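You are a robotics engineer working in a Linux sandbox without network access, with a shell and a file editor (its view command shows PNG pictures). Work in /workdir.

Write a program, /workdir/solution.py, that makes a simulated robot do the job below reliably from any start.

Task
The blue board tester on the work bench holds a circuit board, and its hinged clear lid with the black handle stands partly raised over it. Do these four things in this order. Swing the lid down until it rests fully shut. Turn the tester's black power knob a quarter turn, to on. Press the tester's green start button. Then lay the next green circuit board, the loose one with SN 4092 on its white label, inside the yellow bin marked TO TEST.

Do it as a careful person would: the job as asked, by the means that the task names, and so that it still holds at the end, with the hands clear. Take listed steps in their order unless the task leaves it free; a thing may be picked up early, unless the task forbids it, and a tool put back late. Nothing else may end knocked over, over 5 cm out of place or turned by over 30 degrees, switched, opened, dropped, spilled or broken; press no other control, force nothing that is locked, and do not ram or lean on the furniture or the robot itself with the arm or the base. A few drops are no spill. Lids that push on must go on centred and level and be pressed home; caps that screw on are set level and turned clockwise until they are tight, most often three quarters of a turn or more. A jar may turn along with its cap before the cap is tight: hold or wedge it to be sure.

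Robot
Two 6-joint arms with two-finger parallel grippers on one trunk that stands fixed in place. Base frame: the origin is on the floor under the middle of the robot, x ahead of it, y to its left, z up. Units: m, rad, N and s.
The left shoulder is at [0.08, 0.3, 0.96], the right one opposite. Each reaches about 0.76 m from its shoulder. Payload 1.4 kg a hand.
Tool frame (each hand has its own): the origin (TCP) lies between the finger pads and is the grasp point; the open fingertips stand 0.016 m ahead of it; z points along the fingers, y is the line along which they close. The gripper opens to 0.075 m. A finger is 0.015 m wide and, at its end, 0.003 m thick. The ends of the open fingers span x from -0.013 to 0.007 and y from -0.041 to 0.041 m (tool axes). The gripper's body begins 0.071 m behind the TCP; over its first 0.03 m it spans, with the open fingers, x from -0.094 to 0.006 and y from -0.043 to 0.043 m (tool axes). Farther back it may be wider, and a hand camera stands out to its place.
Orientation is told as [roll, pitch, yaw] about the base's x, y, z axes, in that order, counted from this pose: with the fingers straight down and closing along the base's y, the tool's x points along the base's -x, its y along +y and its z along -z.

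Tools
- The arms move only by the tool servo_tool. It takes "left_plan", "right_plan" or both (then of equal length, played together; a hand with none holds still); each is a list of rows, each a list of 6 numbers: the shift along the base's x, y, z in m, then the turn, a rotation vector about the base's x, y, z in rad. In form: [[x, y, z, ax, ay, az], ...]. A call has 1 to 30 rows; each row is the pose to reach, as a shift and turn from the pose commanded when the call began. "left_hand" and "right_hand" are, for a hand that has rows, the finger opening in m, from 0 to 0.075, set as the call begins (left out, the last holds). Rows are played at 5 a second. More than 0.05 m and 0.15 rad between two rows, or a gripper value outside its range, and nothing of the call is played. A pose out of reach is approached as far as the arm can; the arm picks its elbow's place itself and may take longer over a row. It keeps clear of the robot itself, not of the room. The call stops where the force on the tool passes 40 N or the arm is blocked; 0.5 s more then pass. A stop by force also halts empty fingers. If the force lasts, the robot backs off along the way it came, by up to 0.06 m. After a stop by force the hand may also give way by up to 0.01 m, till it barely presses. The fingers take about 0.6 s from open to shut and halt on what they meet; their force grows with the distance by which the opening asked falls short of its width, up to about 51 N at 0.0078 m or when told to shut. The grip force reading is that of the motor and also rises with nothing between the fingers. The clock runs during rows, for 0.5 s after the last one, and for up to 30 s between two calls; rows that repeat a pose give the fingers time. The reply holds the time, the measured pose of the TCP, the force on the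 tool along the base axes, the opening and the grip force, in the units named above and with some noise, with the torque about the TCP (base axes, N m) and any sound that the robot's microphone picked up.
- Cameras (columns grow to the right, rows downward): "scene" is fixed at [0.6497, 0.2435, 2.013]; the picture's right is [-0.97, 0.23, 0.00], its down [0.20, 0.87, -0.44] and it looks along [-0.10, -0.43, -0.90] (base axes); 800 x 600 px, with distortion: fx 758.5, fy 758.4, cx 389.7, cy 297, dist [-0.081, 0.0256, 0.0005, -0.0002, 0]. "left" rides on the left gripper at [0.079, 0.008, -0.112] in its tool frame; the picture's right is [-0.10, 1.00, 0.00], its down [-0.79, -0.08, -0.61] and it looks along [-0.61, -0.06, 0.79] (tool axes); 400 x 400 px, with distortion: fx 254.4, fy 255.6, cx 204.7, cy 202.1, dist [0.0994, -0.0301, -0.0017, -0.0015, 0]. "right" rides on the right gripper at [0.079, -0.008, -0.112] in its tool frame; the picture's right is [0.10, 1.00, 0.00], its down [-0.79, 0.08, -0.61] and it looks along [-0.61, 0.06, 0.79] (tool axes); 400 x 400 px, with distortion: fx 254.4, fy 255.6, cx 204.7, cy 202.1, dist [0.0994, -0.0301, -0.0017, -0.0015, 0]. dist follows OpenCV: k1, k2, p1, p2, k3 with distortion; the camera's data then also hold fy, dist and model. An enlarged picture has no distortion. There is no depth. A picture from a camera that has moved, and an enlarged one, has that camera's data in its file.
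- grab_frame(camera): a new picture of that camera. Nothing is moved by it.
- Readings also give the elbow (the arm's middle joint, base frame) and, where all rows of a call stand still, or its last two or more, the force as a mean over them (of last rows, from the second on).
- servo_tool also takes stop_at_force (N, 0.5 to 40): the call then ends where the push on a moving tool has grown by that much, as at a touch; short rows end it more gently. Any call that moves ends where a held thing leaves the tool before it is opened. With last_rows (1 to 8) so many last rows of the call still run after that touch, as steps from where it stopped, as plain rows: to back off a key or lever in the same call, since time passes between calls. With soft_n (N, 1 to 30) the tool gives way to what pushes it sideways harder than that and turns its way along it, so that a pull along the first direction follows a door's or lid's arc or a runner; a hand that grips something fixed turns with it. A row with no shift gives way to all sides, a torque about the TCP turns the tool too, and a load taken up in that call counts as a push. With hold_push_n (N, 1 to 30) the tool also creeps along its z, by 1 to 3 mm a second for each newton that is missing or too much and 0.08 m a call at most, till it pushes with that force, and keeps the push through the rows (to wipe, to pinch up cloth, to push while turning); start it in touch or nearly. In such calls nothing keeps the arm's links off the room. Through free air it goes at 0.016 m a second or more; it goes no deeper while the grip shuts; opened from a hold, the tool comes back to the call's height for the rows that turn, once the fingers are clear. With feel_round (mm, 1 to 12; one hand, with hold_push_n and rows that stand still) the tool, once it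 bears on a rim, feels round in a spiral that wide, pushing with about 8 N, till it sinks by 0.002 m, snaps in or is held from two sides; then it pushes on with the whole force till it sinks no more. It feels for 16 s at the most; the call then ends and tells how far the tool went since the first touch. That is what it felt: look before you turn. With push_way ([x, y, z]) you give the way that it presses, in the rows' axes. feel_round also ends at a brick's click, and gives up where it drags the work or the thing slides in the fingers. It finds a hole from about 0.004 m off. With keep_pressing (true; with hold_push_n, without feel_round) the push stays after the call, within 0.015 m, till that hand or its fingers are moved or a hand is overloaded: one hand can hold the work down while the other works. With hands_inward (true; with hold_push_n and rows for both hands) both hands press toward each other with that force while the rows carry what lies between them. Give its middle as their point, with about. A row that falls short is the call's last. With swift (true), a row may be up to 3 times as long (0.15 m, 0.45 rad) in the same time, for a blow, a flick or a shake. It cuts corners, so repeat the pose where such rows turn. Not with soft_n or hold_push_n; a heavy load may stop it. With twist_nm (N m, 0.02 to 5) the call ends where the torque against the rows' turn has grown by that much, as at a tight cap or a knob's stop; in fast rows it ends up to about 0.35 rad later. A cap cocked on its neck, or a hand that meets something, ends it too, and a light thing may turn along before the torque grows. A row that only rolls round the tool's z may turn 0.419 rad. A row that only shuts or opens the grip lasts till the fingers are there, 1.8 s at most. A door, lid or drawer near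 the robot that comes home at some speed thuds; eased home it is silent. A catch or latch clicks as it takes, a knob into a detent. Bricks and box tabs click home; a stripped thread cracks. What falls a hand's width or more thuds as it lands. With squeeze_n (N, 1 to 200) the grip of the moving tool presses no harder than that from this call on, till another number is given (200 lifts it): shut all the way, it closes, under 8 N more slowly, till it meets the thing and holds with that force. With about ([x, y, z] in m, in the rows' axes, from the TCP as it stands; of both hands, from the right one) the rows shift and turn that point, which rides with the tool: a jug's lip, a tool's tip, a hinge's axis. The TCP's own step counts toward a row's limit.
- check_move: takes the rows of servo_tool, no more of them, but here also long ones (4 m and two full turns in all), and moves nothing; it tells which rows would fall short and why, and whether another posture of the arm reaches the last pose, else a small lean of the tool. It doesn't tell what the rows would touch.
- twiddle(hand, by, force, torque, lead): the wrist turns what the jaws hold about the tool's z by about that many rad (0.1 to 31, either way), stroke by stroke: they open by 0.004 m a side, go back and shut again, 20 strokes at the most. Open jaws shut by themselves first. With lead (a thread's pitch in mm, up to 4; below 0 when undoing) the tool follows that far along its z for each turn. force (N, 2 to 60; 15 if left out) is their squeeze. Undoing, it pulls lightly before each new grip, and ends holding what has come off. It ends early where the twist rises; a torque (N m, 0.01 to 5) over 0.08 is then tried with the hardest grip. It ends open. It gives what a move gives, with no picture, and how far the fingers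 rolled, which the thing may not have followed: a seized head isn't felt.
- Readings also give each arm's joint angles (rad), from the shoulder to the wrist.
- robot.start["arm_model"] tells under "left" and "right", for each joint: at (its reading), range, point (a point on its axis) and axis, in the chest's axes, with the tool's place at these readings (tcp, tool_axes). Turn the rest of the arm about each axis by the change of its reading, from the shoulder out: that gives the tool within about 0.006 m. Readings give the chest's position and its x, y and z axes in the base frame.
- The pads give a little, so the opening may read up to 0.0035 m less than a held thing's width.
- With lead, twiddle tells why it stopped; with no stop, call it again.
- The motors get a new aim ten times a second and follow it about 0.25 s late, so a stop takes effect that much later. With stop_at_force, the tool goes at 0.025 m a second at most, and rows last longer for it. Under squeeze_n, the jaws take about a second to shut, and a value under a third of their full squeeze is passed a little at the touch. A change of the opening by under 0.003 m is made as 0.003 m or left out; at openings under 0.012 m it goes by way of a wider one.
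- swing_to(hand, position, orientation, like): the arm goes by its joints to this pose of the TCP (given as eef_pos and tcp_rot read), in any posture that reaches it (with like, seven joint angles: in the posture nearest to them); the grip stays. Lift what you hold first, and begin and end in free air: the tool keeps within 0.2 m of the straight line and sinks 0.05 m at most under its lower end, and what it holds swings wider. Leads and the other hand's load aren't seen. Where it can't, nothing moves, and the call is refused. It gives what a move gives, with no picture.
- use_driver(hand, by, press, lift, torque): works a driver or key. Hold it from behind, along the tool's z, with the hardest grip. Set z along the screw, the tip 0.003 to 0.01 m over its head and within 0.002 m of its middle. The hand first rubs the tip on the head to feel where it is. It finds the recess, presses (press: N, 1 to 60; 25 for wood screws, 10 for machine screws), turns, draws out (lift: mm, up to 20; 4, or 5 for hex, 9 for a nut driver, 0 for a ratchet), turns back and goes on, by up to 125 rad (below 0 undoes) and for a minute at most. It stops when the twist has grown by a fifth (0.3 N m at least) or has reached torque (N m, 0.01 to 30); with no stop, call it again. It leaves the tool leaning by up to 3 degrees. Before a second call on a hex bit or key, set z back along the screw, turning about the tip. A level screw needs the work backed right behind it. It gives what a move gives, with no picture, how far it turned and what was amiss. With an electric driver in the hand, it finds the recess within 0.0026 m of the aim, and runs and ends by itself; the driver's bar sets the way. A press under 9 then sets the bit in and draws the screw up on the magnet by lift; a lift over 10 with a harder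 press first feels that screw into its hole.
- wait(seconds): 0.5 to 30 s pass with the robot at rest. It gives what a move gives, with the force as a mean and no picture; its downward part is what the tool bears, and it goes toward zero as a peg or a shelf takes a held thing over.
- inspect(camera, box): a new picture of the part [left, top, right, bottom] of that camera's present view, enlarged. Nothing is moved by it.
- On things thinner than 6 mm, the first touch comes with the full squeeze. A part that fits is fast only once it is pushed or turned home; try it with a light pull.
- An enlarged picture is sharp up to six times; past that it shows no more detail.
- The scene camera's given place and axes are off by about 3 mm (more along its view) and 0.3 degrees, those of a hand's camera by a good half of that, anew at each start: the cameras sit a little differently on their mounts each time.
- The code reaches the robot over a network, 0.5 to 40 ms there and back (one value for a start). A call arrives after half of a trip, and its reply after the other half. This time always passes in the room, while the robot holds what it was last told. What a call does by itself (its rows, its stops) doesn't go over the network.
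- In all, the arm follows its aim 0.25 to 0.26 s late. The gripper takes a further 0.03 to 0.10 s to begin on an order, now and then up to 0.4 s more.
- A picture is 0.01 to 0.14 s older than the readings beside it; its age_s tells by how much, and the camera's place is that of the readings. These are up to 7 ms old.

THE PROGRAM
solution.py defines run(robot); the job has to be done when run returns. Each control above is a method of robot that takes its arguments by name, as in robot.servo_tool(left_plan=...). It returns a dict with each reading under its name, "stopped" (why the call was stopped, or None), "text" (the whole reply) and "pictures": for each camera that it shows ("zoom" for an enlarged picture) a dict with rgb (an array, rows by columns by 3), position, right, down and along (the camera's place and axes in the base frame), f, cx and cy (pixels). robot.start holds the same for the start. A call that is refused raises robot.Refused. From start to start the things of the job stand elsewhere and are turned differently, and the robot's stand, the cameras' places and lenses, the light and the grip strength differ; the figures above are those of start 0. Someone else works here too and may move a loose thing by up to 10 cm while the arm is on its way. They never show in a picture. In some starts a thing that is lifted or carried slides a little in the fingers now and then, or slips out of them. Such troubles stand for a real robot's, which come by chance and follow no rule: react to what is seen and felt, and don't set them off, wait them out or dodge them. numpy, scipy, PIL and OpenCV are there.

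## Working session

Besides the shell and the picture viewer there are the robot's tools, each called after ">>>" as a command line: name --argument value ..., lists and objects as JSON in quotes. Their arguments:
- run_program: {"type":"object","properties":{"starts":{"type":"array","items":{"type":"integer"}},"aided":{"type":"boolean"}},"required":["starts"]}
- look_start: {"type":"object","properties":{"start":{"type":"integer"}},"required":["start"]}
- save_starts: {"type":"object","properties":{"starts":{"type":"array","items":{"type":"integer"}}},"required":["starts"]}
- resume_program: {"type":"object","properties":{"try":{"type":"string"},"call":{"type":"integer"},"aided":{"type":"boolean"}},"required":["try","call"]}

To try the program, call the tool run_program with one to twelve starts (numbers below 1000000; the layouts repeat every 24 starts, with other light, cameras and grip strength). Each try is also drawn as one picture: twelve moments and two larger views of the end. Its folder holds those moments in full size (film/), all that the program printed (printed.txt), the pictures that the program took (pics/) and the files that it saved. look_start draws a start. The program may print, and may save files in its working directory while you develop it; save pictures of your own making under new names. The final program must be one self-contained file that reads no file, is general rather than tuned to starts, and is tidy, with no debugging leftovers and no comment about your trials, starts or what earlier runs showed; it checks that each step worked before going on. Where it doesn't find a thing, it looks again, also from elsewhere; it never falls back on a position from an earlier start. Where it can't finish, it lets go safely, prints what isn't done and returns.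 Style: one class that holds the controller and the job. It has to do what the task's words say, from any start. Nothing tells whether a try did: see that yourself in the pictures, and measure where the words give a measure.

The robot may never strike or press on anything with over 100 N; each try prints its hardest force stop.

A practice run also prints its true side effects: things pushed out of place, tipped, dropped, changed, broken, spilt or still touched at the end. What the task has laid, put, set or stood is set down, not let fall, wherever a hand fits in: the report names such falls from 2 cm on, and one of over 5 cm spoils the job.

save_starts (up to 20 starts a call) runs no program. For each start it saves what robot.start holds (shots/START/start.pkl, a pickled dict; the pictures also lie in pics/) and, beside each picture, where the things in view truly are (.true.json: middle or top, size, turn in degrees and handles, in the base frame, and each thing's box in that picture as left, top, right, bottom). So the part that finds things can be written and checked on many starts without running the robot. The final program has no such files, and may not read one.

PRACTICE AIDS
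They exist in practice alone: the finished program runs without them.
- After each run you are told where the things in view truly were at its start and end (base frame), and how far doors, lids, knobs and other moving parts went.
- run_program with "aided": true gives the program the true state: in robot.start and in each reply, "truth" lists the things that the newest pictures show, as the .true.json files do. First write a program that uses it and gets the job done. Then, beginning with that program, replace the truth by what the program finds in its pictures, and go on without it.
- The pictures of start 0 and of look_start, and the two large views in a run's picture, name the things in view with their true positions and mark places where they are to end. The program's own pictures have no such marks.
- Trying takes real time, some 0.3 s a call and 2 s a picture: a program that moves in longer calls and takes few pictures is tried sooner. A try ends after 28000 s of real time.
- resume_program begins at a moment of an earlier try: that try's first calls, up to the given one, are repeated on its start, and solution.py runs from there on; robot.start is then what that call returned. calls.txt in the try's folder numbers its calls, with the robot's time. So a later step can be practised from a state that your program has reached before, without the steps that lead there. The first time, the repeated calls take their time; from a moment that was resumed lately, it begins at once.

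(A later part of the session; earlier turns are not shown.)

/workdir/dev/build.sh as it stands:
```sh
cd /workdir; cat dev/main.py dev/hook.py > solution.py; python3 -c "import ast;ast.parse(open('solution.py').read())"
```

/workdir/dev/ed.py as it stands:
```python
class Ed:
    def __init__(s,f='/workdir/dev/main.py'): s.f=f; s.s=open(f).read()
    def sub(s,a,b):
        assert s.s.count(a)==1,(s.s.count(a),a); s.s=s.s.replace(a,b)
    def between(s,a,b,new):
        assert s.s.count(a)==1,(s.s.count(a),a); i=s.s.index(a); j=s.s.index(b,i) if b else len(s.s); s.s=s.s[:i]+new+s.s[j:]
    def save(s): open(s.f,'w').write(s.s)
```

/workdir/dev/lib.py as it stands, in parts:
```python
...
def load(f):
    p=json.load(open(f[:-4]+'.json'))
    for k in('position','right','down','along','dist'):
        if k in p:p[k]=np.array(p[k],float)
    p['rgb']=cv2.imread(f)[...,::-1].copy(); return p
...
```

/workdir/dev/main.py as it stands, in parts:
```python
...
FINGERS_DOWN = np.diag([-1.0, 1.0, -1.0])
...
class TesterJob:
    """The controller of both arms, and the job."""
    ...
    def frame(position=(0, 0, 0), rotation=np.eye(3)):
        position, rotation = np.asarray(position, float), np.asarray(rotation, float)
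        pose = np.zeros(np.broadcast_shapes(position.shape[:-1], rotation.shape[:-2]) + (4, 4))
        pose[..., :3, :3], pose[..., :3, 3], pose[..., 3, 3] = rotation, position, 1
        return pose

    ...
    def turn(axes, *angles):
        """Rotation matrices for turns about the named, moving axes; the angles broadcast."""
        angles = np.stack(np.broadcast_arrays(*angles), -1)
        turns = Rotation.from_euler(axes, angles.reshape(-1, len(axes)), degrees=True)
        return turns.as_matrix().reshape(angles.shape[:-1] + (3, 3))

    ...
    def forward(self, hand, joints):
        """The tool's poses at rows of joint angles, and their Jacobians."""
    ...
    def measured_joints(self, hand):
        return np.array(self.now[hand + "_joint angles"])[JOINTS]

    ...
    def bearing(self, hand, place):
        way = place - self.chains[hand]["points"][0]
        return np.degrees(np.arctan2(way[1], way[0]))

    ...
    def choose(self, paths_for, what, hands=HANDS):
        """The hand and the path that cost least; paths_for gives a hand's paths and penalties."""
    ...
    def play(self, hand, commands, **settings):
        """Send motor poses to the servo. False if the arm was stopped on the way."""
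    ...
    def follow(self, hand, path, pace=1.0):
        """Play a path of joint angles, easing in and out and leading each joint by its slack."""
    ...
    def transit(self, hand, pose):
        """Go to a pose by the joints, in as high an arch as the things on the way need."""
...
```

View /tmp/o.png

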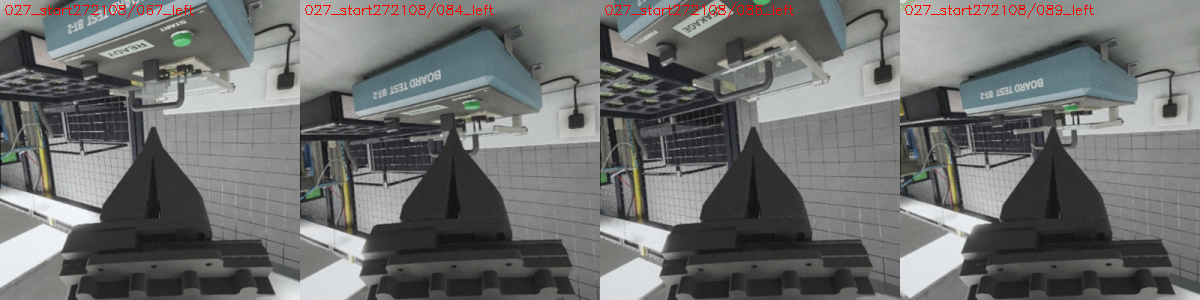

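```bash
cd /workdir; cat > solution.py <<'E'
import numpy as np, time, cv2
def run(robot):
    ims=[]; print(robot.start['time'], robot.start['left_eef_pos'], robot.start['left_joint angles'])
    for i in range(12):
        r=robot.grab_frame(camera='left'); p=r['pictures']['left']; a=p['rgb'].astype(int)
        g=(a[...,1]-np.maximum(a[...,0],a[...,2]))>35; g[220:]=0; g[:,:200]=0; yy,xx=np.nonzero(g)
        print(r.get('time'), np.round(p['position'],3).tolist(), np.round(p['along'],3).tolist(), p.get('age_s'), 'button px', xx.mean().round() if len(xx) else None, yy.mean().round() if len(yy) else None)
        time.sleep(.12)
    for i in range(3):
        r=robot.wait(seconds=1); print(r['time'], r['left_eef_pos'], r['left_joint angles'], r['left_contact_force'])
E
```

```text
(no output)
```

>>> resume_program --try "027_start272108" --call 65

```text
start 272108: the program ran to its end; ended at 132 s after 15 calls; force stops 0; side effects: none; picture: runs/031_start272108/film.png
truly, at the start (base frame, m): tester lid middle [0.812, -0.1, 1.056], turned to 35.0 degrees (shut 0.0, open 100.0); tester power switch middle [0.647, -0.19, 0.966], turned to 0.0 degrees (shut 0.0, open 90.0); green start button middle [0.645, -0.01, 0.961], slid to -0.0 (shut 0.0, open 0.004); circuit board middle [0.428, -0.017, 0.887], turned -3.0 degrees; test bin top [0.466, -0.389, 0.884], turned 33.0 degrees; to test bin middle [0.466, -0.389, 0.91], turned 33.0 degrees; passed bin middle [0.68, 0.4, 0.91], turned -180.0 degrees; circuit board middle [0.668, -0.448, 0.918], turned 179.0 degrees; yellow read button middle [0.745, 0.272, 0.914], slid to -0.0 (shut 0.0, open 0.004); rework bin middle [0.68, 0.535, 0.91], turned -180.0 degrees
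truly, at the end (base frame, m): tester lid middle [0.793, -0.1, 0.998], turned to -0.0 degrees (shut 0.0, open 100.0); tester power switch middle [0.647, -0.19, 0.966], turned to 90.0 degrees (shut 0.0, open 90.0); green start button middle [0.645, -0.01, 0.961], slid to -0.0 (shut 0.0, open 0.004); circuit board middle [0.428, -0.017, 0.887], turned -3.0 degrees; test bin top [0.466, -0.389, 0.884], turned 33.0 degrees; to test bin middle [0.466, -0.389, 0.91], turned 33.0 degrees; circuit board middle [0.79, -0.1, 0.968], turned 180.0 degrees; yellow read button middle [0.745, 0.272, 0.914], slid to -0.0 (shut 0.0, open 0.004); passed bin middle [0.68, 0.4, 0.91], turned -180.0 degrees
truly, parts that move: tester lid turns from 0 (shut) to 100 (open) degrees: 35 at the start, -0 to 35 on the way, -0 at the end; tester power switch turns from 0 (shut) to 90 (open) degrees: 0 at the start, 0 to 90 on the way, 90 at the end; green start button slides from 0 (shut) to 4 (open) mm: -0 at the start, -0 to 4 on the way, -0 at the end; yellow read button slides from 0 (shut) to 4 (open) mm: -0 at the start, -0 to -0 on the way, -0 at the end
125.3 [0.5318, 0.0384, 1.0549] [0.504, 0.328, 0.0, 1.456, 0.335, 1.552, -0.056]
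None [0.42, 0.117, 1.046] [0.812, -0.573, 0.106] 0.025 button px 229.0 140.0
None [0.42, 0.117, 1.046] [0.813, -0.573, 0.107] 0.042 button px 229.0 133.0
None [0.42, 0.117, 1.047] [0.812, -0.573, 0.107] 0.049 button px 228.0 123.0
None [0.421, 0.116, 1.05] [0.812, -0.572, 0.113] 0.045 button px 227.0 112.0
None [0.42, 0.117, 1.048] [0.812, -0.573, 0.108] 0.052 button px 227.0 102.0
None [0.419, 0.117, 1.047] [0.813, -0.573, 0.102] 0.026 button px 227.0 98.0
None [0.419, 0.117, 1.047] [0.813, -0.573, 0.103] 0.046 button px 226.0 91.0
None [0.42, 0.117, 1.047] [0.813, -0.573, 0.104] 0.053 button px 226.0 80.0
None [0.42, 0.116, 1.05] [0.812, -0.573, 0.112] 0.026 button px 225.0 68.0
None [0.421, 0.116, 1.05] [0.812, -0.573, 0.112] 0.056 button px 225.0 67.0
None [0.421, 0.116, 1.05] [0.812, -0.573, 0.112] 0.03 button px 225.0 67.0
None [0.421, 0.116, 1.05] [0.812, -0.573, 0.112] 0.036 button px 225.0 67.0
128.5 [0.533, 0.0378, 1.06] [0.504, 0.326, 0.0, 1.44, 0.342, 1.552, -0.056] [-2.4, 2.0, -4.7]
130.0 [0.5331, 0.0378, 1.0603] [0.504, 0.326, 0.0, 1.44, 0.342, 1.552, -0.056] [-3.5, 1.6, -3.7]
131.5 [0.5329, 0.0379, 1.0606] [0.504, 0.326, 0.0, 1.44, 0.342, 1.552, -0.056] [-3.0, 1.6, -2.6]
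```

```bash
cd /workdir; cat dev/main.py > solution.py; cat >> solution.py <<'E'
def run(robot):
    import pickle, time
    s0 = pickle.load(open('/workdir/shots/20/start.pkl', 'rb'))
    st = dict(s0); st.update(robot.wait(seconds=2)); st['pictures'] = robot.grab_frame(camera='scene')['pictures']; robot.start = st
    J = TesterJob(robot); h = 'left'; q0 = J.joints[h].copy(); print(np.round(q0, 2).tolist())
    def watch(tag):
        out = []; t = J.now['time']; ref = None; ims = []
        for i in range(4):
            p = robot.grab_frame(camera=h)['pictures'][h]; ims.append(cv2.cvtColor(p['rgb'], cv2.COLOR_RGB2GRAY)[:170, 100:300].astype(np.float32)); time.sleep((.3, .7, 1.5, 0)[i])
        w = cv2.createHanningWindow((200, 170), cv2.CV_32F)
        for im in ims[:-1]: out.append(np.round(cv2.phaseCorrelate(ims[-1].copy(), im.copy(), w)[0]).astype(int).tolist())
        print(tag, 't %.1f' % t, out, np.round(J.measured_joints(h), 2).tolist())
    for tag, d, pace in [('sh up', [0, -.15, 0, 0, 0, 0], 1), ('sh dn', [0] * 6, 1), ('el up', [0, 0, -.2, 0, 0, 0], 1), ('el dn', [0] * 6, 1), ('out', [0, .2, -.5, .3, 0, 0], 1), ('in', [0] * 6, 1), ('out slow', [0, .2, -.5, .3, 0, 0], .4), ('in slow', [0] * 6, .4), ('wr', [0, 0, 0, -.25, 0, 0], 1), ('wr', [0] * 6, 1)]:
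        J.follow(h, q0 + d, pace); watch(tag)
E
```

```text
(no output)
```

>>> resume_program --try "027_start272108" --call 65

```text
start 272108: the program ran to its end; ended at 175 s after 52 calls; force stops 0; side effects: none; picture: runs/032_start272108/film.png
truly, at the start (base frame, m): tester lid middle [0.812, -0.1, 1.056], turned to 35.0 degrees (shut 0.0, open 100.0); tester power switch middle [0.647, -0.19, 0.966], turned to 0.0 degrees (shut 0.0, open 90.0); green start button middle [0.645, -0.01, 0.961], slid to -0.0 (shut 0.0, open 0.004); circuit board middle [0.428, -0.017, 0.887], turned -3.0 degrees; test bin top [0.466, -0.389, 0.884], turned 33.0 degrees; to test bin middle [0.466, -0.389, 0.91], turned 33.0 degrees; passed bin middle [0.68, 0.4, 0.91], turned -180.0 degrees; circuit board middle [0.668, -0.448, 0.918], turned 179.0 degrees; yellow read button middle [0.745, 0.272, 0.914], slid to -0.0 (shut 0.0, open 0.004); rework bin middle [0.68, 0.535, 0.91], turned -180.0 degrees
truly, at the end (base frame, m): tester lid middle [0.793, -0.1, 0.998], turned to -0.0 degrees (shut 0.0, open 100.0); tester power switch middle [0.647, -0.19, 0.966], turned to 90.0 degrees (shut 0.0, open 90.0); green start button middle [0.645, -0.01, 0.961], slid to -0.0 (shut 0.0, open 0.004); circuit board middle [0.428, -0.017, 0.887], turned -3.0 degrees; test bin top [0.466, -0.389, 0.884], turned 33.0 degrees; to test bin middle [0.466, -0.389, 0.91], turned 33.0 degrees; circuit board middle [0.79, -0.1, 0.968], turned 180.0 degrees; yellow read button middle [0.745, 0.272, 0.914], slid to -0.0 (shut 0.0, open 0.004); passed bin middle [0.68, 0.4, 0.91], turned -180.0 degrees
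truly, parts that move: tester lid turns from 0 (shut) to 100 (open) degrees: 35 at the start, -0 to 35 on the way, -0 at the end; tester power switch turns from 0 (shut) to 90 (open) degrees: 0 at the start, 0 to 90 on the way, 90 at the end; green start button slides from 0 (shut) to 4 (open) mm: -0 at the start, -0 to -0 on the way, -0 at the end; yellow read button slides from 0 (shut) to 4 (open) mm: -0 at the start, -0 to -0 on the way, -0 at the end
[0.5, 0.33, 1.44, 0.34, 1.55, -0.06]
sh up t 130.0 [[0, 1], [0, 0], [0, 0]] [0.5, 0.18, 1.4, 0.37, 1.55, -0.06]
sh dn t 134.7 [[0, 0], [0, 0], [0, 0]] [0.51, 0.33, 1.42, 0.35, 1.56, -0.06]
el up t 139.6 [[0, 0], [0, 0], [0, 0]] [0.5, 0.34, 1.18, 0.36, 1.55, -0.05]
el dn t 144.2 [[0, 0], [0, 0], [0, 0]] [0.51, 0.33, 1.41, 0.35, 1.55, -0.06]
out t 148.5 [[0, 0], [0, 0], [0, 0]] [0.5, 0.55, 0.86, 0.69, 1.55, -0.06]
in t 153.0 [[0, 0], [0, 0], [0, 0]] [0.51, 0.33, 1.42, 0.36, 1.56, -0.06]
out slow t 157.8 [[0, 0], [0, 0], [0, 0]] [0.5, 0.55, 0.87, 0.68, 1.55, -0.05]
in slow t 163.3 [[0, 0], [0, 0], [0, 0]] [0.51, 0.33, 1.41, 0.37, 1.55, -0.06]
wr t 168.0 [[0, 0], [0, 0], [0, 0]] [0.5, 0.33, 1.42, 0.11, 1.56, -0.06]
wr t 172.7 [[0, 0], [0, 0], [0, 0]] [0.51, 0.33, 1.42, 0.36, 1.54, -0.06]
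```

```bash
cd /workdir; python3 - <<'E'
s=open('solution.py').read(); i=s.index("    for tag, d, pace in")
s=s[:i]+'''    J.things['tester'] = T = J.frame([.76, -.1, .955]); J.error[h] = J.frame([-.0196, -.0067, .0072], J.turn('XYZ', -2.7, .1, .5)); hd = J.turn('Z', J.bearing(h, T[:3, 3]))
    P = [J.frame(T[:3, 3] + hd @ [-b, 0, z], hd @ J.turn('Y', -l) @ FINGERS_DOWN) for b, z, l in ((0.27, 0.11, 60), (0.24, 0.15, 45), (0.31, 0.08, 65))]
    _, (clear, start, end) = J.choose(J.button_paths, 'b', [h])
    for tag, p in [('2', P[1]), ('3', P[2]), ('1', P[0]), ('clear', clear), ('1', P[0]), ('clear', clear)]:
        J.transit(h, p); watch(tag)
    J.transit(h, P[0]); J.transit(h, clear); J.transit(h, P[0]); watch('quick')
    J.transit(h, P[1]); J.transit(h, P[2]); watch('quick')
'''
open('solution.py','w').write(s)
E
```

```text
(no output)
```

>>> resume_program --try "027_start272108" --call 65

```text
start 272108: the program ran to its end; ended at 174 s after 45 calls; force stops 0; side effects: none; picture: runs/033_start272108/film.png
truly, at the start (base frame, m): tester lid middle [0.812, -0.1, 1.056], turned to 35.0 degrees (shut 0.0, open 100.0); tester power switch middle [0.647, -0.19, 0.966], turned to 0.0 degrees (shut 0.0, open 90.0); green start button middle [0.645, -0.01, 0.961], slid to -0.0 (shut 0.0, open 0.004); circuit board middle [0.428, -0.017, 0.887], turned -3.0 degrees; test bin top [0.466, -0.389, 0.884], turned 33.0 degrees; to test bin middle [0.466, -0.389, 0.91], turned 33.0 degrees; passed bin middle [0.68, 0.4, 0.91], turned -180.0 degrees; circuit board middle [0.668, -0.448, 0.918], turned 179.0 degrees; yellow read button middle [0.745, 0.272, 0.914], slid to -0.0 (shut 0.0, open 0.004); rework bin middle [0.68,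 0.535, 0.91], turned -180.0 degrees
truly, at the end (base frame, m): tester lid middle [0.793, -0.1, 0.998], turned to -0.0 degrees (shut 0.0, open 100.0); tester power switch middle [0.647, -0.19, 0.966], turned to 90.0 degrees (shut 0.0, open 90.0); green start button middle [0.645, -0.01, 0.961], slid to -0.0 (shut 0.0, open 0.004); circuit board middle [0.428, -0.017, 0.887], turned -3.0 degrees; test bin top [0.466, -0.389, 0.884], turned 33.0 degrees; to test bin middle [0.466, -0.389, 0.91], turned 33.0 degrees; yellow read button middle [0.745, 0.272, 0.914], slid to -0.0 (shut 0.0, open 0.004); circuit board middle [0.79, -0.1, 0.968], turned 180.0 degrees; passed bin middle [0.68, 0.4, 0.91], turned -180.0 degrees
truly, parts that move: tester lid turns from 0 (shut) to 100 (open) degrees: 35 at the start, -0 to 35 on the way, -0 at the end; tester power switch turns from 0 (shut) to 90 (open) degrees: 0 at the start, 0 to 90 on the way, 90 at the end; green start button slides from 0 (shut) to 4 (open) mm: -0 at the start, -0 to -0 on the way, -0 at the end; yellow read button slides from 0 (shut) to 4 (open) mm: -0 at the start, -0 to -0 on the way, -0 at the end
[0.5, 0.33, 1.44, 0.34, 1.55, -0.06]
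2 t 129.8 [[-4, -51], [-4, -46], [-1, -12]] [0.5, 0.88, 0.29, 1.12, 1.58, -0.05]
3 t 134.9 [[2, 22], [1, 11], [0, 1]] [0.49, 0.16, 1.86, 0.02, 1.55, -0.06]
1 t 139.4 [[0, 0], [0, 0], [0, 0]] [0.5, 0.36, 1.39, 0.34, 1.56, -0.05]
clear t 144.4 [[-10, -21], [-8, -69], [-3, -29]] [0.47, 1.05, 0.35, 0.71, 1.57, -0.05]
1 t 149.5 [[-6, 43], [6, 17], [1, 12]] [0.5, 0.36, 1.43, 0.32, 1.56, -0.06]
clear t 154.6 [[21, -6], [-5, -53], [0, 0]] [0.47, 1.01, 0.39, 0.67, 1.57, -0.05]
quick t 164.7 [[2, 34], [1, 18], [0, 1]] [0.5, 0.36, 1.44, 0.32, 1.55, -0.06]
quick t 171.8 [[6, 34], [1, 9], [0, 1]] [0.49, 0.16, 1.87, 0.02, 1.54, -0.06]
```

```bash
cd /workdir; python3 - <<'E'
s=open('solution.py').read(); i=s.index("    for tag, p in [('2'")
s=s[:i]+'''    A = np.array([0, .55, -1.08, .75, 0, 0]); B = np.array([0, .36, -.8, .5, 0, 0]); C = np.array([0, -.2, .5, -.3, 0, 0])
    def go(a, b, rows):
        q = q0 + a + (b - a) * np.sin(np.linspace(0, np.pi / 2, rows + 1)[1:, None]) ** 2; q = np.r_[q, q[-1:]]
        J.play(h, J.forward(h, q)[0]); J.joints[h] = q[-1]
    Z = 0 * A
    for rows in (8, 16, 28):
        go(Z, A, rows); watch('A %d' % rows); go(A, Z, rows); watch('back')
    go(Z, B, 6); watch('B 6'); go(B, Z, 6); watch('back')
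    go(Z, C, 6); watch('C'); go(C, B, 8); watch('C-B 8'); go(B, C, 8); watch('back')
'''
open('solution.py','w').write(s)
E
```

```text
(no output)
```

>>> resume_program --try "027_start272108" --call 65

```text
start 272108: the program ran to its end; ended at 192 s after 57 calls; force stops 0; side effects: none; picture: runs/034_start272108/film.png
truly, at the start (base frame, m): tester lid middle [0.812, -0.1, 1.056], turned to 35.0 degrees (shut 0.0, open 100.0); tester power switch middle [0.647, -0.19, 0.966], turned to 0.0 degrees (shut 0.0, open 90.0); green start button middle [0.645, -0.01, 0.961], slid to -0.0 (shut 0.0, open 0.004); circuit board middle [0.428, -0.017, 0.887], turned -3.0 degrees; test bin top [0.466, -0.389, 0.884], turned 33.0 degrees; to test bin middle [0.466, -0.389, 0.91], turned 33.0 degrees; passed bin middle [0.68, 0.4, 0.91], turned -180.0 degrees; circuit board middle [0.668, -0.448, 0.918], turned 179.0 degrees; yellow read button middle [0.745, 0.272, 0.914], slid to -0.0 (shut 0.0, open 0.004); rework bin middle [0.68, 0.535, 0.91], turned -180.0 degrees
truly, at the end (base frame, m): tester lid middle [0.793, -0.1, 0.998], turned to -0.0 degrees (shut 0.0, open 100.0); tester power switch middle [0.647, -0.19, 0.966], turned to 90.0 degrees (shut 0.0, open 90.0); green start button middle [0.645, -0.01, 0.961], slid to -0.0 (shut 0.0, open 0.004); circuit board middle [0.428, -0.017, 0.887], turned -3.0 degrees; test bin top [0.466, -0.389, 0.884], turned 33.0 degrees; to test bin middle [0.466, -0.389, 0.91], turned 33.0 degrees; yellow read button middle [0.745, 0.272, 0.914], slid to -0.0 (shut 0.0, open 0.004); circuit board middle [0.79, -0.1, 0.968], turned 180.0 degrees; passed bin middle [0.68, 0.4, 0.91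], turned -180.0 degrees
truly, parts that move: tester lid turns from 0 (shut) to 100 (open) degrees: 35 at the start, -0 to 35 on the way, -0 at the end; tester power switch turns from 0 (shut) to 90 (open) degrees: 0 at the start, 0 to 90 on the way, 90 at the end; green start button slides from 0 (shut) to 4 (open) mm: -0 at the start, -0 to -0 on the way, -0 at the end; yellow read button slides from 0 (shut) to 4 (open) mm: -0 at the start, -0 to -0 on the way, -0 at the end
[0.5, 0.33, 1.44, 0.34, 1.55, -0.06]
A 8 t 130.2 [[-11, 5], [-3, -47], [-1, -8]] [0.5, 0.9, 0.3, 1.12, 1.55, -0.06]
back t 135.1 [[-47, -5], [5, 51], [0, 1]] [0.5, 0.34, 1.45, 0.34, 1.55, -0.06]
A 16 t 141.6 [[-2, -29], [0, -4], [0, 0]] [0.5, 0.88, 0.33, 1.1, 1.55, -0.06]
back t 148.1 [[0, 1], [0, 1], [0, 0]] [0.5, 0.33, 1.44, 0.34, 1.55, -0.06]
A 28 t 157.0 [[0, -1], [0, 0], [0, 0]] [0.51, 0.87, 0.31, 1.1, 1.55, -0.06]
back t 165.9 [[0, 0], [0, 0], [0, 0]] [0.5, 0.34, 1.41, 0.36, 1.55, -0.06]
B 6 t 170.4 [[0, 0], [0, 0], [0, 0]] [0.51, 0.66, 0.64, 0.83, 1.55, -0.06]
back t 174.8 [[0, 0], [0, 0], [0, 0]] [0.51, 0.33, 1.42, 0.35, 1.56, -0.06]
C t 179.3 [[0, 0], [0, 0], [0, 0]] [0.51, 0.13, 1.92, 0.05, 1.55, -0.06]
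C-B 8 t 184.2 [[0, 0], [0, 0], [0, 0]] [0.51, 0.68, 0.6, 0.84, 1.55, -0.06]
back t 189.1 [[0, 0], [0, 0], [0, 0]] [0.5, 0.12, 1.92, 0.06, 1.55, -0.06]
```

```bash
cd /workdir/dev; python3 - <<'E'
from ed import Ed
e=Ed()
e.sub('''        rows = np.r_[0, np.cumsum(rows / pace + 1e-6)]
''','''        stretch = abs(np.diff(1 / np.maximum(knots[:, 2], 0.3)))   # a long arm strays if hurried
        rows = np.r_[0, np.cumsum(np.maximum(rows / pace, 10 * stretch) + 1e-6)]
''')
e.save()
E
awk 'length>100' main.py; cd ..; bash dev/build.sh; python3 -c "print([(n,n%24) for n in (272108,283211,284227,285239,286250,287241,288253,289265,290280,291295,292304,293313)])"
```

```text
[(272108, 20), (283211, 11), (284227, 19), (285239, 23), (286250, 2), (287241, 9), (288253, 13), (289265, 17), (290280, 0), (291295, 7), (292304, 8), (293313, 9)]
```

>>> run_program --starts '[272108,283211,284227,285239,286250,287241,288253,289265,290280,291295,292304,293324]'

```text
start 272108: the program ran to its end; ended at 243 s after 110 calls; force stops 1, the hardest at 40 N; side effects: none; picture: runs/035_start272108/film.png
truly, at the start (base frame, m): tester lid middle [0.812, -0.1, 1.056], turned to 35.0 degrees (shut 0.0, open 100.0); tester power switch middle [0.647, -0.19, 0.966], turned to 0.0 degrees (shut 0.0, open 90.0); green start button middle [0.645, -0.01, 0.961], slid to -0.0 (shut 0.0, open 0.004); circuit board middle [0.428, -0.017, 0.887], turned -3.0 degrees; test bin top [0.466, -0.389, 0.884], turned 33.0 degrees; to test bin middle [0.466, -0.389, 0.91], turned 33.0 degrees; passed bin middle [0.68, 0.4, 0.91], turned -180.0 degrees; circuit board middle [0.668, -0.448, 0.918], turned 179.0 degrees; yellow read button middle [0.745, 0.272, 0.914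], slid to -0.0 (shut 0.0, open 0.004); rework bin middle [0.68, 0.535, 0.91], turned -180.0 degrees
truly, at the end (base frame, m): tester lid middle [0.793, -0.1, 0.998], turned to 0.0 degrees (shut 0.0, open 100.0); tester power switch middle [0.647, -0.19, 0.966], turned to 90.0 degrees (shut 0.0, open 90.0); green start button middle [0.645, -0.01, 0.961], slid to -0.0 (shut 0.0, open 0.004); circuit board middle [0.453, -0.399, 0.891], turned -57.0 degrees; test bin top [0.466, -0.389, 0.884], turned 33.0 degrees; to test bin middle [0.466, -0.389, 0.91], turned 33.0 degrees
truly, parts that move: tester lid turns from 0 (shut) to 100 (open) degrees: 35 at the start, -0 to 35 on the way, 0 at the end; tester power switch turns from 0 (shut) to 90 (open) degrees: 0 at the start, 0 to 90 on the way, 90 at the end; green start button slides from 0 (shut) to 4 (open) mm: -0 at the start, -0 to 0.6 on the way, -0 at the end; yellow read button slides from 0 (shut) to 4 (open) mm: -0 at the start, -0 to -0 on the way, -0 at the end
sim 242 s real 329 s

start 283211: the program ran to its end; ended at 201 s after 97 calls; force stops 0; side effects: none; picture: runs/035_start283211/film.png
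truly, at the start (base frame, m): tester lid middle [0.812, -0.1, 1.056], turned to 35.0 degrees (shut 0.0, open 100.0); tester power switch middle [0.647, -0.19, 0.966], turned to 0.0 degrees (shut 0.0, open 90.0); green start button middle [0.645, -0.01, 0.961], slid to -0.0 (shut 0.0, open 0.004); circuit board middle [0.517, 0.13, 0.887], turned -165.0 degrees; test bin top [0.472, -0.115, 0.884], turned -115.0 degrees; to test bin middle [0.472, -0.115, 0.91], turned -115.0 degrees; passed bin middle [0.68, 0.4, 0.91], turned -180.0 degrees; circuit board middle [0.668, -0.448, 0.918], turned 179.0 degrees; yellow read button middle [0.745, 0.272, 0.914], slid to -0.0 (shut 0.0, open 0.004)
truly, at the end (base frame, m): tester lid middle [0.793, -0.1, 0.998], turned to 0.0 degrees (shut 0.0, open 100.0); tester power switch middle [0.647, -0.19, 0.966], turned to 90.0 degrees (shut 0.0, open 90.0); green start button middle [0.645, -0.01, 0.961], slid to -0.0 (shut 0.0, open 0.004); circuit board middle [0.472, -0.116, 0.891], turned 155.0 degrees; test bin top [0.472, -0.115, 0.884], turned -115.0 degrees
truly, parts that move: tester lid turns from 0 (shut) to 100 (open) degrees: 35 at the start, -0 to 35 on the way, 0 at the end; tester power switch turns from 0 (shut) to 90 (open) degrees: 0 at the start, 0 to 90 on the way, 90 at the end; green start button slides from 0 (shut) to 4 (open) mm: -0 at the start, -0 to 4 on the way, -0 at the end; yellow read button slides from 0 (shut) to 4 (open) mm: -0 at the start, -0 to -0 on the way, -0 at the end
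sim 200 s real 285 s

start 284227: the program ran to its end; ended at 196 s after 97 calls; force stops 0; side effects: none; picture: runs/035_start284227/film.png
truly, at the start (base frame, m): tester lid middle [0.812, -0.1, 1.056], turned to 35.0 degrees (shut 0.0, open 100.0); tester power switch middle [0.647, -0.19, 0.966], turned to 0.0 degrees (shut 0.0, open 90.0); green start button middle [0.645, -0.01, 0.961], slid to -0.0 (shut 0.0, open 0.004); circuit board middle [0.374, -0.186, 0.887], turned 136.0 degrees; test bin top [0.423, -0.493, 0.884], turned 151.0 degrees; to test bin middle [0.423, -0.493, 0.91], turned 151.0 degrees; passed bin middle [0.68, 0.4, 0.91], turned -180.0 degrees; circuit board middle [0.668, -0.448, 0.918], turned 179.0 degrees; yellow read button middle [0.745, 0.272, 0.914], slid to -0.0 (shut 0.0, open 0.004)
truly, at the end (base frame, m): tester lid middle [0.793, -0.1, 0.998], turned to 0.0 degrees (shut 0.0, open 100.0); tester power switch middle [0.647, -0.19, 0.966], turned to 90.0 degrees (shut 0.0, open 90.0); green start button middle [0.645, -0.01, 0.961], slid to -0.0 (shut 0.0, open 0.004); circuit board middle [0.422, -0.492, 0.891], turned -119.0 degrees; test bin top [0.423, -0.493, 0.884], turned 151.0 degrees; to test bin middle [0.423, -0.493, 0.91], turned 151.0 degrees
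truly, parts that move: tester lid turns from 0 (shut) to 100 (open) degrees: 35 at the start, -0 to 35 on the way, 0 at the end; tester power switch turns from 0 (shut) to 90 (open) degrees: 0 at the start, 0 to 90 on the way, 90 at the end; green start button slides from 0 (shut) to 4 (open) mm: -0 at the start, -0 to 4 on the way, -0 at the end; yellow read button slides from 0 (shut) to 4 (open) mm: -0 at the start, -0 to -0 on the way, -0 at the end
sim 195 s real 288 s

start 285239: the program ran to its end; ended at 210 s after 99 calls; force stops 0; side effects: none; picture: runs/035_start285239/film.png
truly, at the start (base frame, m): tester lid middle [0.812, -0.1, 1.056], turned to 35.0 degrees (shut 0.0, open 100.0); tester power switch middle [0.647, -0.19, 0.966], turned to 0.0 degrees (shut 0.0, open 90.0); green start button middle [0.645, -0.01, 0.961], slid to -0.0 (shut 0.0, open 0.004); circuit board middle [0.54, -0.002, 0.887], turned 119.0 degrees; test bin top [0.414, -0.184, 0.884], turned 48.0 degrees; to test bin middle [0.414, -0.184, 0.91], turned 48.0 degrees; circuit board middle [0.668, -0.448, 0.918], turned 179.0 degrees; passed bin middle [0.68, 0.4, 0.91], turned -180.0 degrees; circuit board middle [0.668, -0.56, 0.918], turned 180.0 degrees; yellow read button middle [0.745, 0.272, 0.914], slid to -0.0 (shut 0.0, open 0.004)
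truly, at the end (base frame, m): tester lid middle [0.793, -0.1, 0.998], turned to 0.0 degrees (shut 0.0, open 100.0); tester power switch middle [0.647, -0.19, 0.966], turned to 90.0 degrees (shut 0.0, open 90.0); green start button middle [0.645, -0.01, 0.961], slid to -0.0 (shut 0.0, open 0.004); circuit board middle [0.422, -0.192, 0.891], turned 139.0 degrees; test bin top [0.414, -0.184, 0.884], turned 48.0 degrees; to test bin middle [0.414, -0.184, 0.91], turned 48.0 degrees
truly, parts that move: tester lid turns from 0 (shut) to 100 (open) degrees: 35 at the start, -0 to 35 on the way, 0 at the end; tester power switch turns from 0 (shut) to 90 (open) degrees: 0 at the start, 0 to 90 on the way, 90 at the end; green start button slides from 0 (shut) to 4 (open) mm: -0 at the start, -0 to 4 on the way, -0 at the end; yellow read button slides from 0 (shut) to 4 (open) mm: -0 at the start, -0 to -0 on the way, -0 at the end
sim 209 s real 298 s

start 286250: the program ran to its end; ended at 223 s after 105 calls; force stops 0; side effects: none; picture: runs/035_start286250/film.png
truly, at the start (base frame, m): tester lid middle [0.812, -0.15, 1.056], turned to 35.0 degrees (shut 0.0, open 100.0); tester power switch middle [0.647, -0.24, 0.966], turned to 0.0 degrees (shut 0.0, open 90.0); green start button middle [0.645, -0.06, 0.961], slid to -0.0 (shut 0.0, open 0.004); circuit board middle [0.464, 0.135, 0.887], turned -140.0 degrees; test bin top [0.447, -0.153, 0.884], turned 14.0 degrees; to test bin middle [0.447, -0.153, 0.91], turned 14.0 degrees; passed bin middle [0.68, 0.35, 0.91], turned -180.0 degrees; circuit board middle [0.668, -0.498, 0.918], turned 179.0 degrees; yellow read button middle [0.745, 0.222, 0.914], slid to -0.0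 (shut 0.0, open 0.004); rework bin middle [0.68, 0.485, 0.91], turned -180.0 degrees
truly, at the end (base frame, m): tester lid middle [0.793, -0.15, 0.998], turned to 0.0 degrees (shut 0.0, open 100.0); tester power switch middle [0.647, -0.24, 0.966], turned to 90.0 degrees (shut 0.0, open 90.0); green start button middle [0.645, -0.06, 0.961], slid to -0.0 (shut 0.0, open 0.004); circuit board middle [0.469, -0.159, 0.891], turned 105.0 degrees; test bin top [0.447, -0.153, 0.884], turned 14.0 degrees; to test bin middle [0.447, -0.153, 0.91], turned 14.0 degrees
truly, parts that move: tester lid turns from 0 (shut) to 100 (open) degrees: 35 at the start, -0 to 35 on the way, 0 at the end; tester power switch turns from 0 (shut) to 90 (open) degrees: 0 at the start, 0 to 90 on the way, 90 at the end; green start button slides from 0 (shut) to 4 (open) mm: -0 at the start, -0 to 4 on the way, -0 at the end; yellow read button slides from 0 (shut) to 4 (open) mm: -0 at the start, -0 to -0 on the way, -0 at the end
sim 223 s real 319 s

start 287241: the program ran to its end; ended at 181 s after 95 calls; force stops 0; side effects: none; picture: runs/035_start287241/film.png
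truly, at the start (base frame, m): tester lid middle [0.812, -0.15, 1.056], turned to 35.0 degrees (shut 0.0, open 100.0); tester power switch middle [0.647, -0.24, 0.966], turned to 0.0 degrees (shut 0.0, open 90.0); green start button middle [0.645, -0.06, 0.961], slid to -0.0 (shut 0.0, open 0.004); circuit board middle [0.404, -0.228, 0.887], turned 70.0 degrees; test bin top [0.434, -0.404, 0.884], turned -84.0 degrees; to test bin middle [0.434, -0.404, 0.91], turned -84.0 degrees; passed bin middle [0.68, 0.35, 0.91], turned -180.0 degrees; yellow read button middle [0.745, 0.222, 0.914], slid to -0.0 (shut 0.0, open 0.004); rework bin middle [0.68, 0.485, 0.91], turned -180.0 degrees
truly, at the end (base frame, m): tester lid middle [0.793, -0.15, 0.998], turned to 0.0 degrees (shut 0.0, open 100.0); tester power switch middle [0.647, -0.24, 0.966], turned to 90.0 degrees (shut 0.0, open 90.0); green start button middle [0.645, -0.06, 0.961], slid to -0.0 (shut 0.0, open 0.004); circuit board middle [0.441, -0.415, 0.891], turned 6.0 degrees; test bin top [0.434, -0.404, 0.884], turned -84.0 degrees; to test bin middle [0.434, -0.404, 0.91], turned -84.0 degrees
truly, parts that move: tester lid turns from 0 (shut) to 100 (open) degrees: 35 at the start, -0 to 35 on the way, 0 at the end; tester power switch turns from 0 (shut) to 90 (open) degrees: 0 at the start, 0 to 90 on the way, 90 at the end; green start button slides from 0 (shut) to 4 (open) mm: -0 at the start, -0 to 4 on the way, -0 at the end; yellow read button slides from 0 (shut) to 4 (open) mm: -0 at the start, -0 to -0 on the way, -0 at the end
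sim 180 s real 279 s

start 288253: the program ran to its end; ended at 179 s after 95 calls; force stops 0; side effects: none; picture: runs/035_start288253/film.png
truly, at the start (base frame, m): tester lid middle [0.812, -0.15, 1.056], turned to 35.0 degrees (shut 0.0, open 100.0); tester power switch middle [0.647, -0.24, 0.966], turned to 0.0 degrees (shut 0.0, open 90.0); green start button middle [0.645, -0.06, 0.961], slid to -0.0 (shut 0.0, open 0.004); circuit board middle [0.452, -0.045, 0.887], turned 63.0 degrees; test bin top [0.459, -0.219, 0.884], turned -26.0 degrees; to test bin middle [0.459, -0.219, 0.91], turned -26.0 degrees; passed bin middle [0.68, 0.35, 0.91], turned -180.0 degrees; circuit board middle [0.668, -0.498, 0.918], turned 179.0 degrees; yellow read button middle [0.745, 0.222, 0.914], slid to -0.0 (shut 0.0, open 0.004); rework bin middle [0.68, 0.485, 0.91], turned -180.0 degrees
truly, at the end (base frame, m): tester lid middle [0.793, -0.15, 0.998], turned to 0.0 degrees (shut 0.0, open 100.0); tester power switch middle [0.647, -0.24, 0.966], turned to 90.0 degrees (shut 0.0, open 90.0); green start button middle [0.645, -0.06, 0.961], slid to -0.0 (shut 0.0, open 0.004); circuit board middle [0.472, -0.228, 0.891], turned 63.0 degrees; test bin top [0.459, -0.219, 0.884], turned -26.0 degrees; to test bin middle [0.459, -0.219, 0.91], turned -26.0 degrees
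truly, parts that move: tester lid turns from 0 (shut) to 100 (open) degrees: 35 at the start, -0 to 35 on the way, 0 at the end; tester power switch turns from 0 (shut) to 90 (open) degrees: 0 at the start, 0 to 90 on the way, 90 at the end; green start button slides from 0 (shut) to 4 (open) mm: -0 at the start, -0 to 4 on the way, -0 at the end; yellow read button slides from 0 (shut) to 4 (open) mm: -0 at the start, -0 to -0 on the way, -0 at the end
sim 178 s real 262 s

start 289265: the program ran to its end; ended at 180 s after 94 calls; force stops 0; side effects: none; picture: runs/035_start289265/film.png
truly, at the start (base frame, m): tester lid middle [0.812, -0.25, 1.056], turned to 35.0 degrees (shut 0.0, open 100.0); tester power switch middle [0.647, -0.34, 0.966], turned to 0.0 degrees (shut 0.0, open 90.0); green start button middle [0.645, -0.16, 0.961], slid to -0.0 (shut 0.0, open 0.004); circuit board middle [0.519, 0.053, 0.887], turned -138.0 degrees; test bin top [0.536, -0.167, 0.884], turned 94.0 degrees; to test bin middle [0.536, -0.167, 0.91], turned 94.0 degrees; passed bin middle [0.68, 0.25, 0.91], turned -180.0 degrees; rework bin middle [0.68, 0.385, 0.91], turned -180.0 degrees
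truly, at the end (base frame, m): tester lid middle [0.793, -0.25, 0.998], turned to 0.0 degrees (shut 0.0, open 100.0); tester power switch middle [0.647, -0.34, 0.966], turned to 89.8 degrees (shut 0.0, open 90.0); green start button middle [0.645, -0.16, 0.961], slid to -0.0 (shut 0.0, open 0.004); circuit board middle [0.544, -0.15, 0.891], turned -176.0 degrees; test bin top [0.536, -0.167, 0.884], turned 94.0 degrees
truly, parts that move: tester lid turns from 0 (shut) to 100 (open) degrees: 35 at the start, -0 to 35 on the way, 0 at the end; tester power switch turns from 0 (shut) to 90 (open) degrees: 0 at the start, 0 to 89.8 on the way, 89.8 at the end; green start button slides from 0 (shut) to 4 (open) mm: -0 at the start, -0 to 4 on the way, -0 at the end; yellow read button slides from 0 (shut) to 4 (open) mm: -0 at the start, -0 to -0 on the way, -0 at the end
sim 179 s real 261 s

start 290280: the program ran to its end; ended at 176 s after 95 calls; force stops 0; side effects: none; picture: runs/035_start290280/film.png
truly, at the start (base frame, m): tester lid middle [0.812, -0.2, 1.056], turned to 35.0 degrees (shut 0.0, open 100.0); tester power switch middle [0.647, -0.29, 0.966], turned to 0.0 degrees (shut 0.0, open 90.0); green start button middle [0.645, -0.11, 0.961], slid to -0.0 (shut 0.0, open 0.004); circuit board middle [0.455, -0.08, 0.887], turned 148.0 degrees; test bin top [0.489, -0.267, 0.884], turned -21.0 degrees; to test bin middle [0.489, -0.267, 0.91], turned -21.0 degrees; passed bin middle [0.68, 0.3, 0.91], turned -180.0 degrees; rework bin middle [0.68, 0.435, 0.91], turned -180.0 degrees; circuit board middle [0.668, -0.548, 0.918], turned 179.0 degrees
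truly, at the end (base frame, m): tester lid middle [0.793, -0.2, 0.998], turned to 0.0 degrees (shut 0.0, open 100.0); tester power switch middle [0.647, -0.29, 0.966], turned to 89.8 degrees (shut 0.0, open 90.0); green start button middle [0.645, -0.11, 0.961], slid to -0.0 (shut 0.0, open 0.004); circuit board middle [0.478, -0.258, 0.891], turned -114.0 degrees; test bin top [0.489, -0.267, 0.884], turned -21.0 degrees; to test bin middle [0.489, -0.267, 0.91], turned -21.0 degrees
truly, parts that move: tester lid turns from 0 (shut) to 100 (open) degrees: 35 at the start, -0 to 35 on the way, 0 at the end; tester power switch turns from 0 (shut) to 90 (open) degrees: 0 at the start, 0 to 90 on the way, 89.8 at the end; green start button slides from 0 (shut) to 4 (open) mm: -0 at the start, -0 to 4 on the way, -0 at the end; yellow read button slides from 0 (shut) to 4 (open) mm: -0 at the start, -0 to -0 on the way, -0 at the end
sim 175 s real 264 s

start 291295: the program ran to its end; ended at 171 s after 95 calls; force stops 0; side effects: none; picture: runs/035_start291295/film.png
truly, at the start (base frame, m): tester lid middle [0.812, -0.2, 1.056], turned to 35.0 degrees (shut 0.0, open 100.0); tester power switch middle [0.647, -0.29, 0.966], turned to 0.0 degrees (shut 0.0, open 90.0); green start button middle [0.645, -0.11, 0.961], slid to -0.0 (shut 0.0, open 0.004); circuit board middle [0.434, -0.121, 0.887], turned 19.0 degrees; test bin top [0.387, -0.358, 0.884], turned -70.0 degrees; to test bin middle [0.387, -0.358, 0.91], turned -70.0 degrees; passed bin middle [0.68, 0.3, 0.91], turned -180.0 degrees; rework bin middle [0.68, 0.435, 0.91], turned -180.0 degrees
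truly, at the end (base frame, m): tester lid middle [0.793, -0.2, 0.998], turned to 0.0 degrees (shut 0.0, open 100.0); tester power switch middle [0.647, -0.29, 0.966], turned to 90.0 degrees (shut 0.0, open 90.0); green start button middle [0.645, -0.11, 0.961], slid to -0.0 (shut 0.0, open 0.004); circuit board middle [0.403, -0.376, 0.891], turned 19.0 degrees; test bin top [0.387, -0.358, 0.884], turned -71.0 degrees; to test bin middle [0.387, -0.358, 0.91], turned -71.0 degrees
truly, parts that move: tester lid turns from 0 (shut) to 100 (open) degrees: 35 at the start, -0 to 35 on the way, 0 at the end; tester power switch turns from 0 (shut) to 90 (open) degrees: 0 at the start, 0 to 90 on the way, 90 at the end; green start button slides from 0 (shut) to 4 (open) mm: -0 at the start, -0 to 4 on the way, -0 at the end; yellow read button slides from 0 (shut) to 4 (open) mm: -0 at the start, -0 to -0 on the way, -0 at the end
sim 170 s real 261 s

start 292304: the program ran to its end; ended at 264 s after 131 calls; force stops 0; side effects: none; picture: runs/035_start292304/film.png
truly, at the start (base frame, m): tester lid middle [0.812, -0.25, 1.056], turned to 35.0 degrees (shut 0.0, open 100.0); tester power switch middle [0.647, -0.34, 0.966], turned to 0.0 degrees (shut 0.0, open 90.0); green start button middle [0.645, -0.16, 0.961], slid to -0.0 (shut 0.0, open 0.004); circuit board middle [0.482, 0.104, 0.887], turned -73.0 degrees; test bin top [0.492, -0.138, 0.884], turned -16.0 degrees; to test bin middle [0.492, -0.138, 0.91], turned -16.0 degrees; passed bin middle [0.68, 0.25, 0.91], turned -180.0 degrees; rework bin middle [0.68, 0.385, 0.91], turned -180.0 degrees
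truly, at the end (base frame, m): tester lid middle [0.793, -0.25, 0.998], turned to 0.0 degrees (shut 0.0, open 100.0); tester power switch middle [0.647, -0.34, 0.966], turned to 90.0 degrees (shut 0.0, open 90.0); green start button middle [0.645, -0.16, 0.961], slid to -0.0 (shut 0.0, open 0.004); circuit board middle [0.511, -0.139, 0.891], turned -16.0 degrees; test bin top [0.494, -0.135, 0.884], turned -16.0 degrees
truly, parts that move: tester lid turns from 0 (shut) to 100 (open) degrees: 35 at the start, -0 to 35 on the way, 0 at the end; tester power switch turns from 0 (shut) to 90 (open) degrees: 0 at the start, 0 to 90 on the way, 90 at the end; green start button slides from 0 (shut) to 4 (open) mm: -0 at the start, -0 to 4 on the way, -0 at the end; yellow read button slides from 0 (shut) to 4 (open) mm: -0 at the start, -0 to -0 on the way, -0 at the end
sim 263 s real 375 s

start 293324: the program ran to its end; ended at 225 s after 104 calls; force stops 0; side effects: none; picture: runs/035_start293324/film.png
truly, at the start (base frame, m): tester lid middle [0.812, -0.1, 1.056], turned to 35.0 degrees (shut 0.0, open 100.0); tester power switch middle [0.647, -0.19, 0.966], turned to 0.0 degrees (shut 0.0, open 90.0); green start button middle [0.645, -0.01, 0.961], slid to -0.0 (shut 0.0, open 0.004); circuit board middle [0.428, -0.017, 0.887], turned -3.0 degrees; test bin top [0.466, -0.389, 0.884], turned 33.0 degrees; to test bin middle [0.466, -0.389, 0.91], turned 33.0 degrees; passed bin middle [0.68, 0.4, 0.91], turned -180.0 degrees; circuit board middle [0.668, -0.448, 0.918], turned 179.0 degrees; yellow read button middle [0.745, 0.272, 0.914], slid to -0.0 (shut 0.0, open 0.004); rework bin middle [0.68, 0.535, 0.91],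 turned -180.0 degrees
truly, at the end (base frame, m): tester lid middle [0.793, -0.1, 0.998], turned to 0.0 degrees (shut 0.0, open 100.0); tester power switch middle [0.647, -0.19, 0.966], turned to 89.8 degrees (shut 0.0, open 90.0); green start button middle [0.645, -0.01, 0.961], slid to -0.0 (shut 0.0, open 0.004); circuit board middle [0.453, -0.401, 0.891], turned -56.0 degrees; test bin top [0.466, -0.389, 0.884], turned 34.0 degrees; to test bin middle [0.466, -0.389, 0.91], turned 34.0 degrees
truly, parts that move: tester lid turns from 0 (shut) to 100 (open) degrees: 35 at the start, -0 to 35 on the way, 0 at the end; tester power switch turns from 0 (shut) to 90 (open) degrees: 0 at the start, 0 to 89.8 on the way, 89.8 at the end; green start button slides from 0 (shut) to 4 (open) mm: -0 at the start, -0 to 4 on the way, -0 at the end; yellow read button slides from 0 (shut) to 4 (open) mm: -0 at the start, -0 to -0 on the way, -0 at the end
sim 224 s real 309 s
```

```bash
cd /workdir; ls runs | tail -20; python3 dev/summ.py runs/035_start272108; cat runs/035_start272108/printed.txt | tail -30; ls runs/035_start272108 runs/035_start272108/pics | head -100
```

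```text
027_start282198
028_start269081
029_start269081
030_start269081
031_start272108
032_start272108
033_start272108
034_start272108
035_start272108
035_start283211
035_start284227
035_start285239
035_start286250
035_start287241
035_start288253
035_start289265
035_start290280
035_start291295
035_start292304
035_start293324
035_start272108 L36 L36 <c> L0 H-0 P2 <c> P92 P92 <c stopped in row 10> P92 D.28 22:.78/.91 23:.78/.91 24:.67/.99 25:.67/.99 26:.60/.90 27:.60/.97 | tes0.99 bis0.98 teh0.74 bos0.93 bih0.97 
sim 242 s real 329 s
runs/035_start272108:
calls.txt
film
film.png
fit_01.pkl
fit_01_tester.jpg
fit_02.pkl
fit_02_bin.jpg
fit_03_lid.jpg
fit_04.pkl
fit_04_tester.jpg
fit_05_lid.jpg
fit_06.pkl
fit_06_tester.jpg
fit_07_lid.jpg
fit_08_handle.jpg
fit_09_pointer.jpg
fit_10.pkl
fit_10_tester.jpg
fit_11.pkl
fit_11_tester.jpg
fit_12.pkl
fit_12_tester.jpg
fit_13_pointer.jpg
fit_14_pointer.jpg
fit_15.pkl
fit_15_tester.jpg
fit_16.pkl
fit_16_tester.jpg
fit_17.pkl
fit_17_tester.jpg
fit_18.pkl
fit_18_tester.jpg
fit_19_pointer.jpg
fit_20.pkl
fit_20_bin.jpg
fit_21.pkl
fit_21_board.jpg
fit_22.pkl
fit_22_board.jpg
fit_23.pkl
fit_23_board.jpg
fit_24.pkl
fit_24_board.jpg
fit_25.pkl
fit_25_board.jpg
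fit_26.pkl
fit_26_board.jpg
fit_27.pkl
fit_27_board.jpg
fit_28.pkl
fit_28_bin.jpg
fit_29.pkl
fit_29_bin.jpg
fit_30.pkl
fit_30_board.jpg
log.txt
pics
printed.txt
solution.py

runs/035_start272108/pics:
000_left.json
000_left.png
000_right.json
000_right.png
000_scene.json
000_scene.png
009_scene.json
009_scene.png
010_zoom.json
010_zoom.png
011_scene.json
011_scene.png
012_scene.json
012_scene.png
013_zoom.json
013_zoom.png
014_zoom.json
014_zoom.png
017_right.json
017_right.png
018_right.json
018_right.png
019_zoom.json
019_zoom.png
038_right.json
038_right.png
039_right.json
039_right.png
040_zoom.json
040_zoom.png
041_zoom.json
041_zoom.png
047_right.json
047_right.png
049_right.json
049_right.png
066_right.json
066_right.png
```

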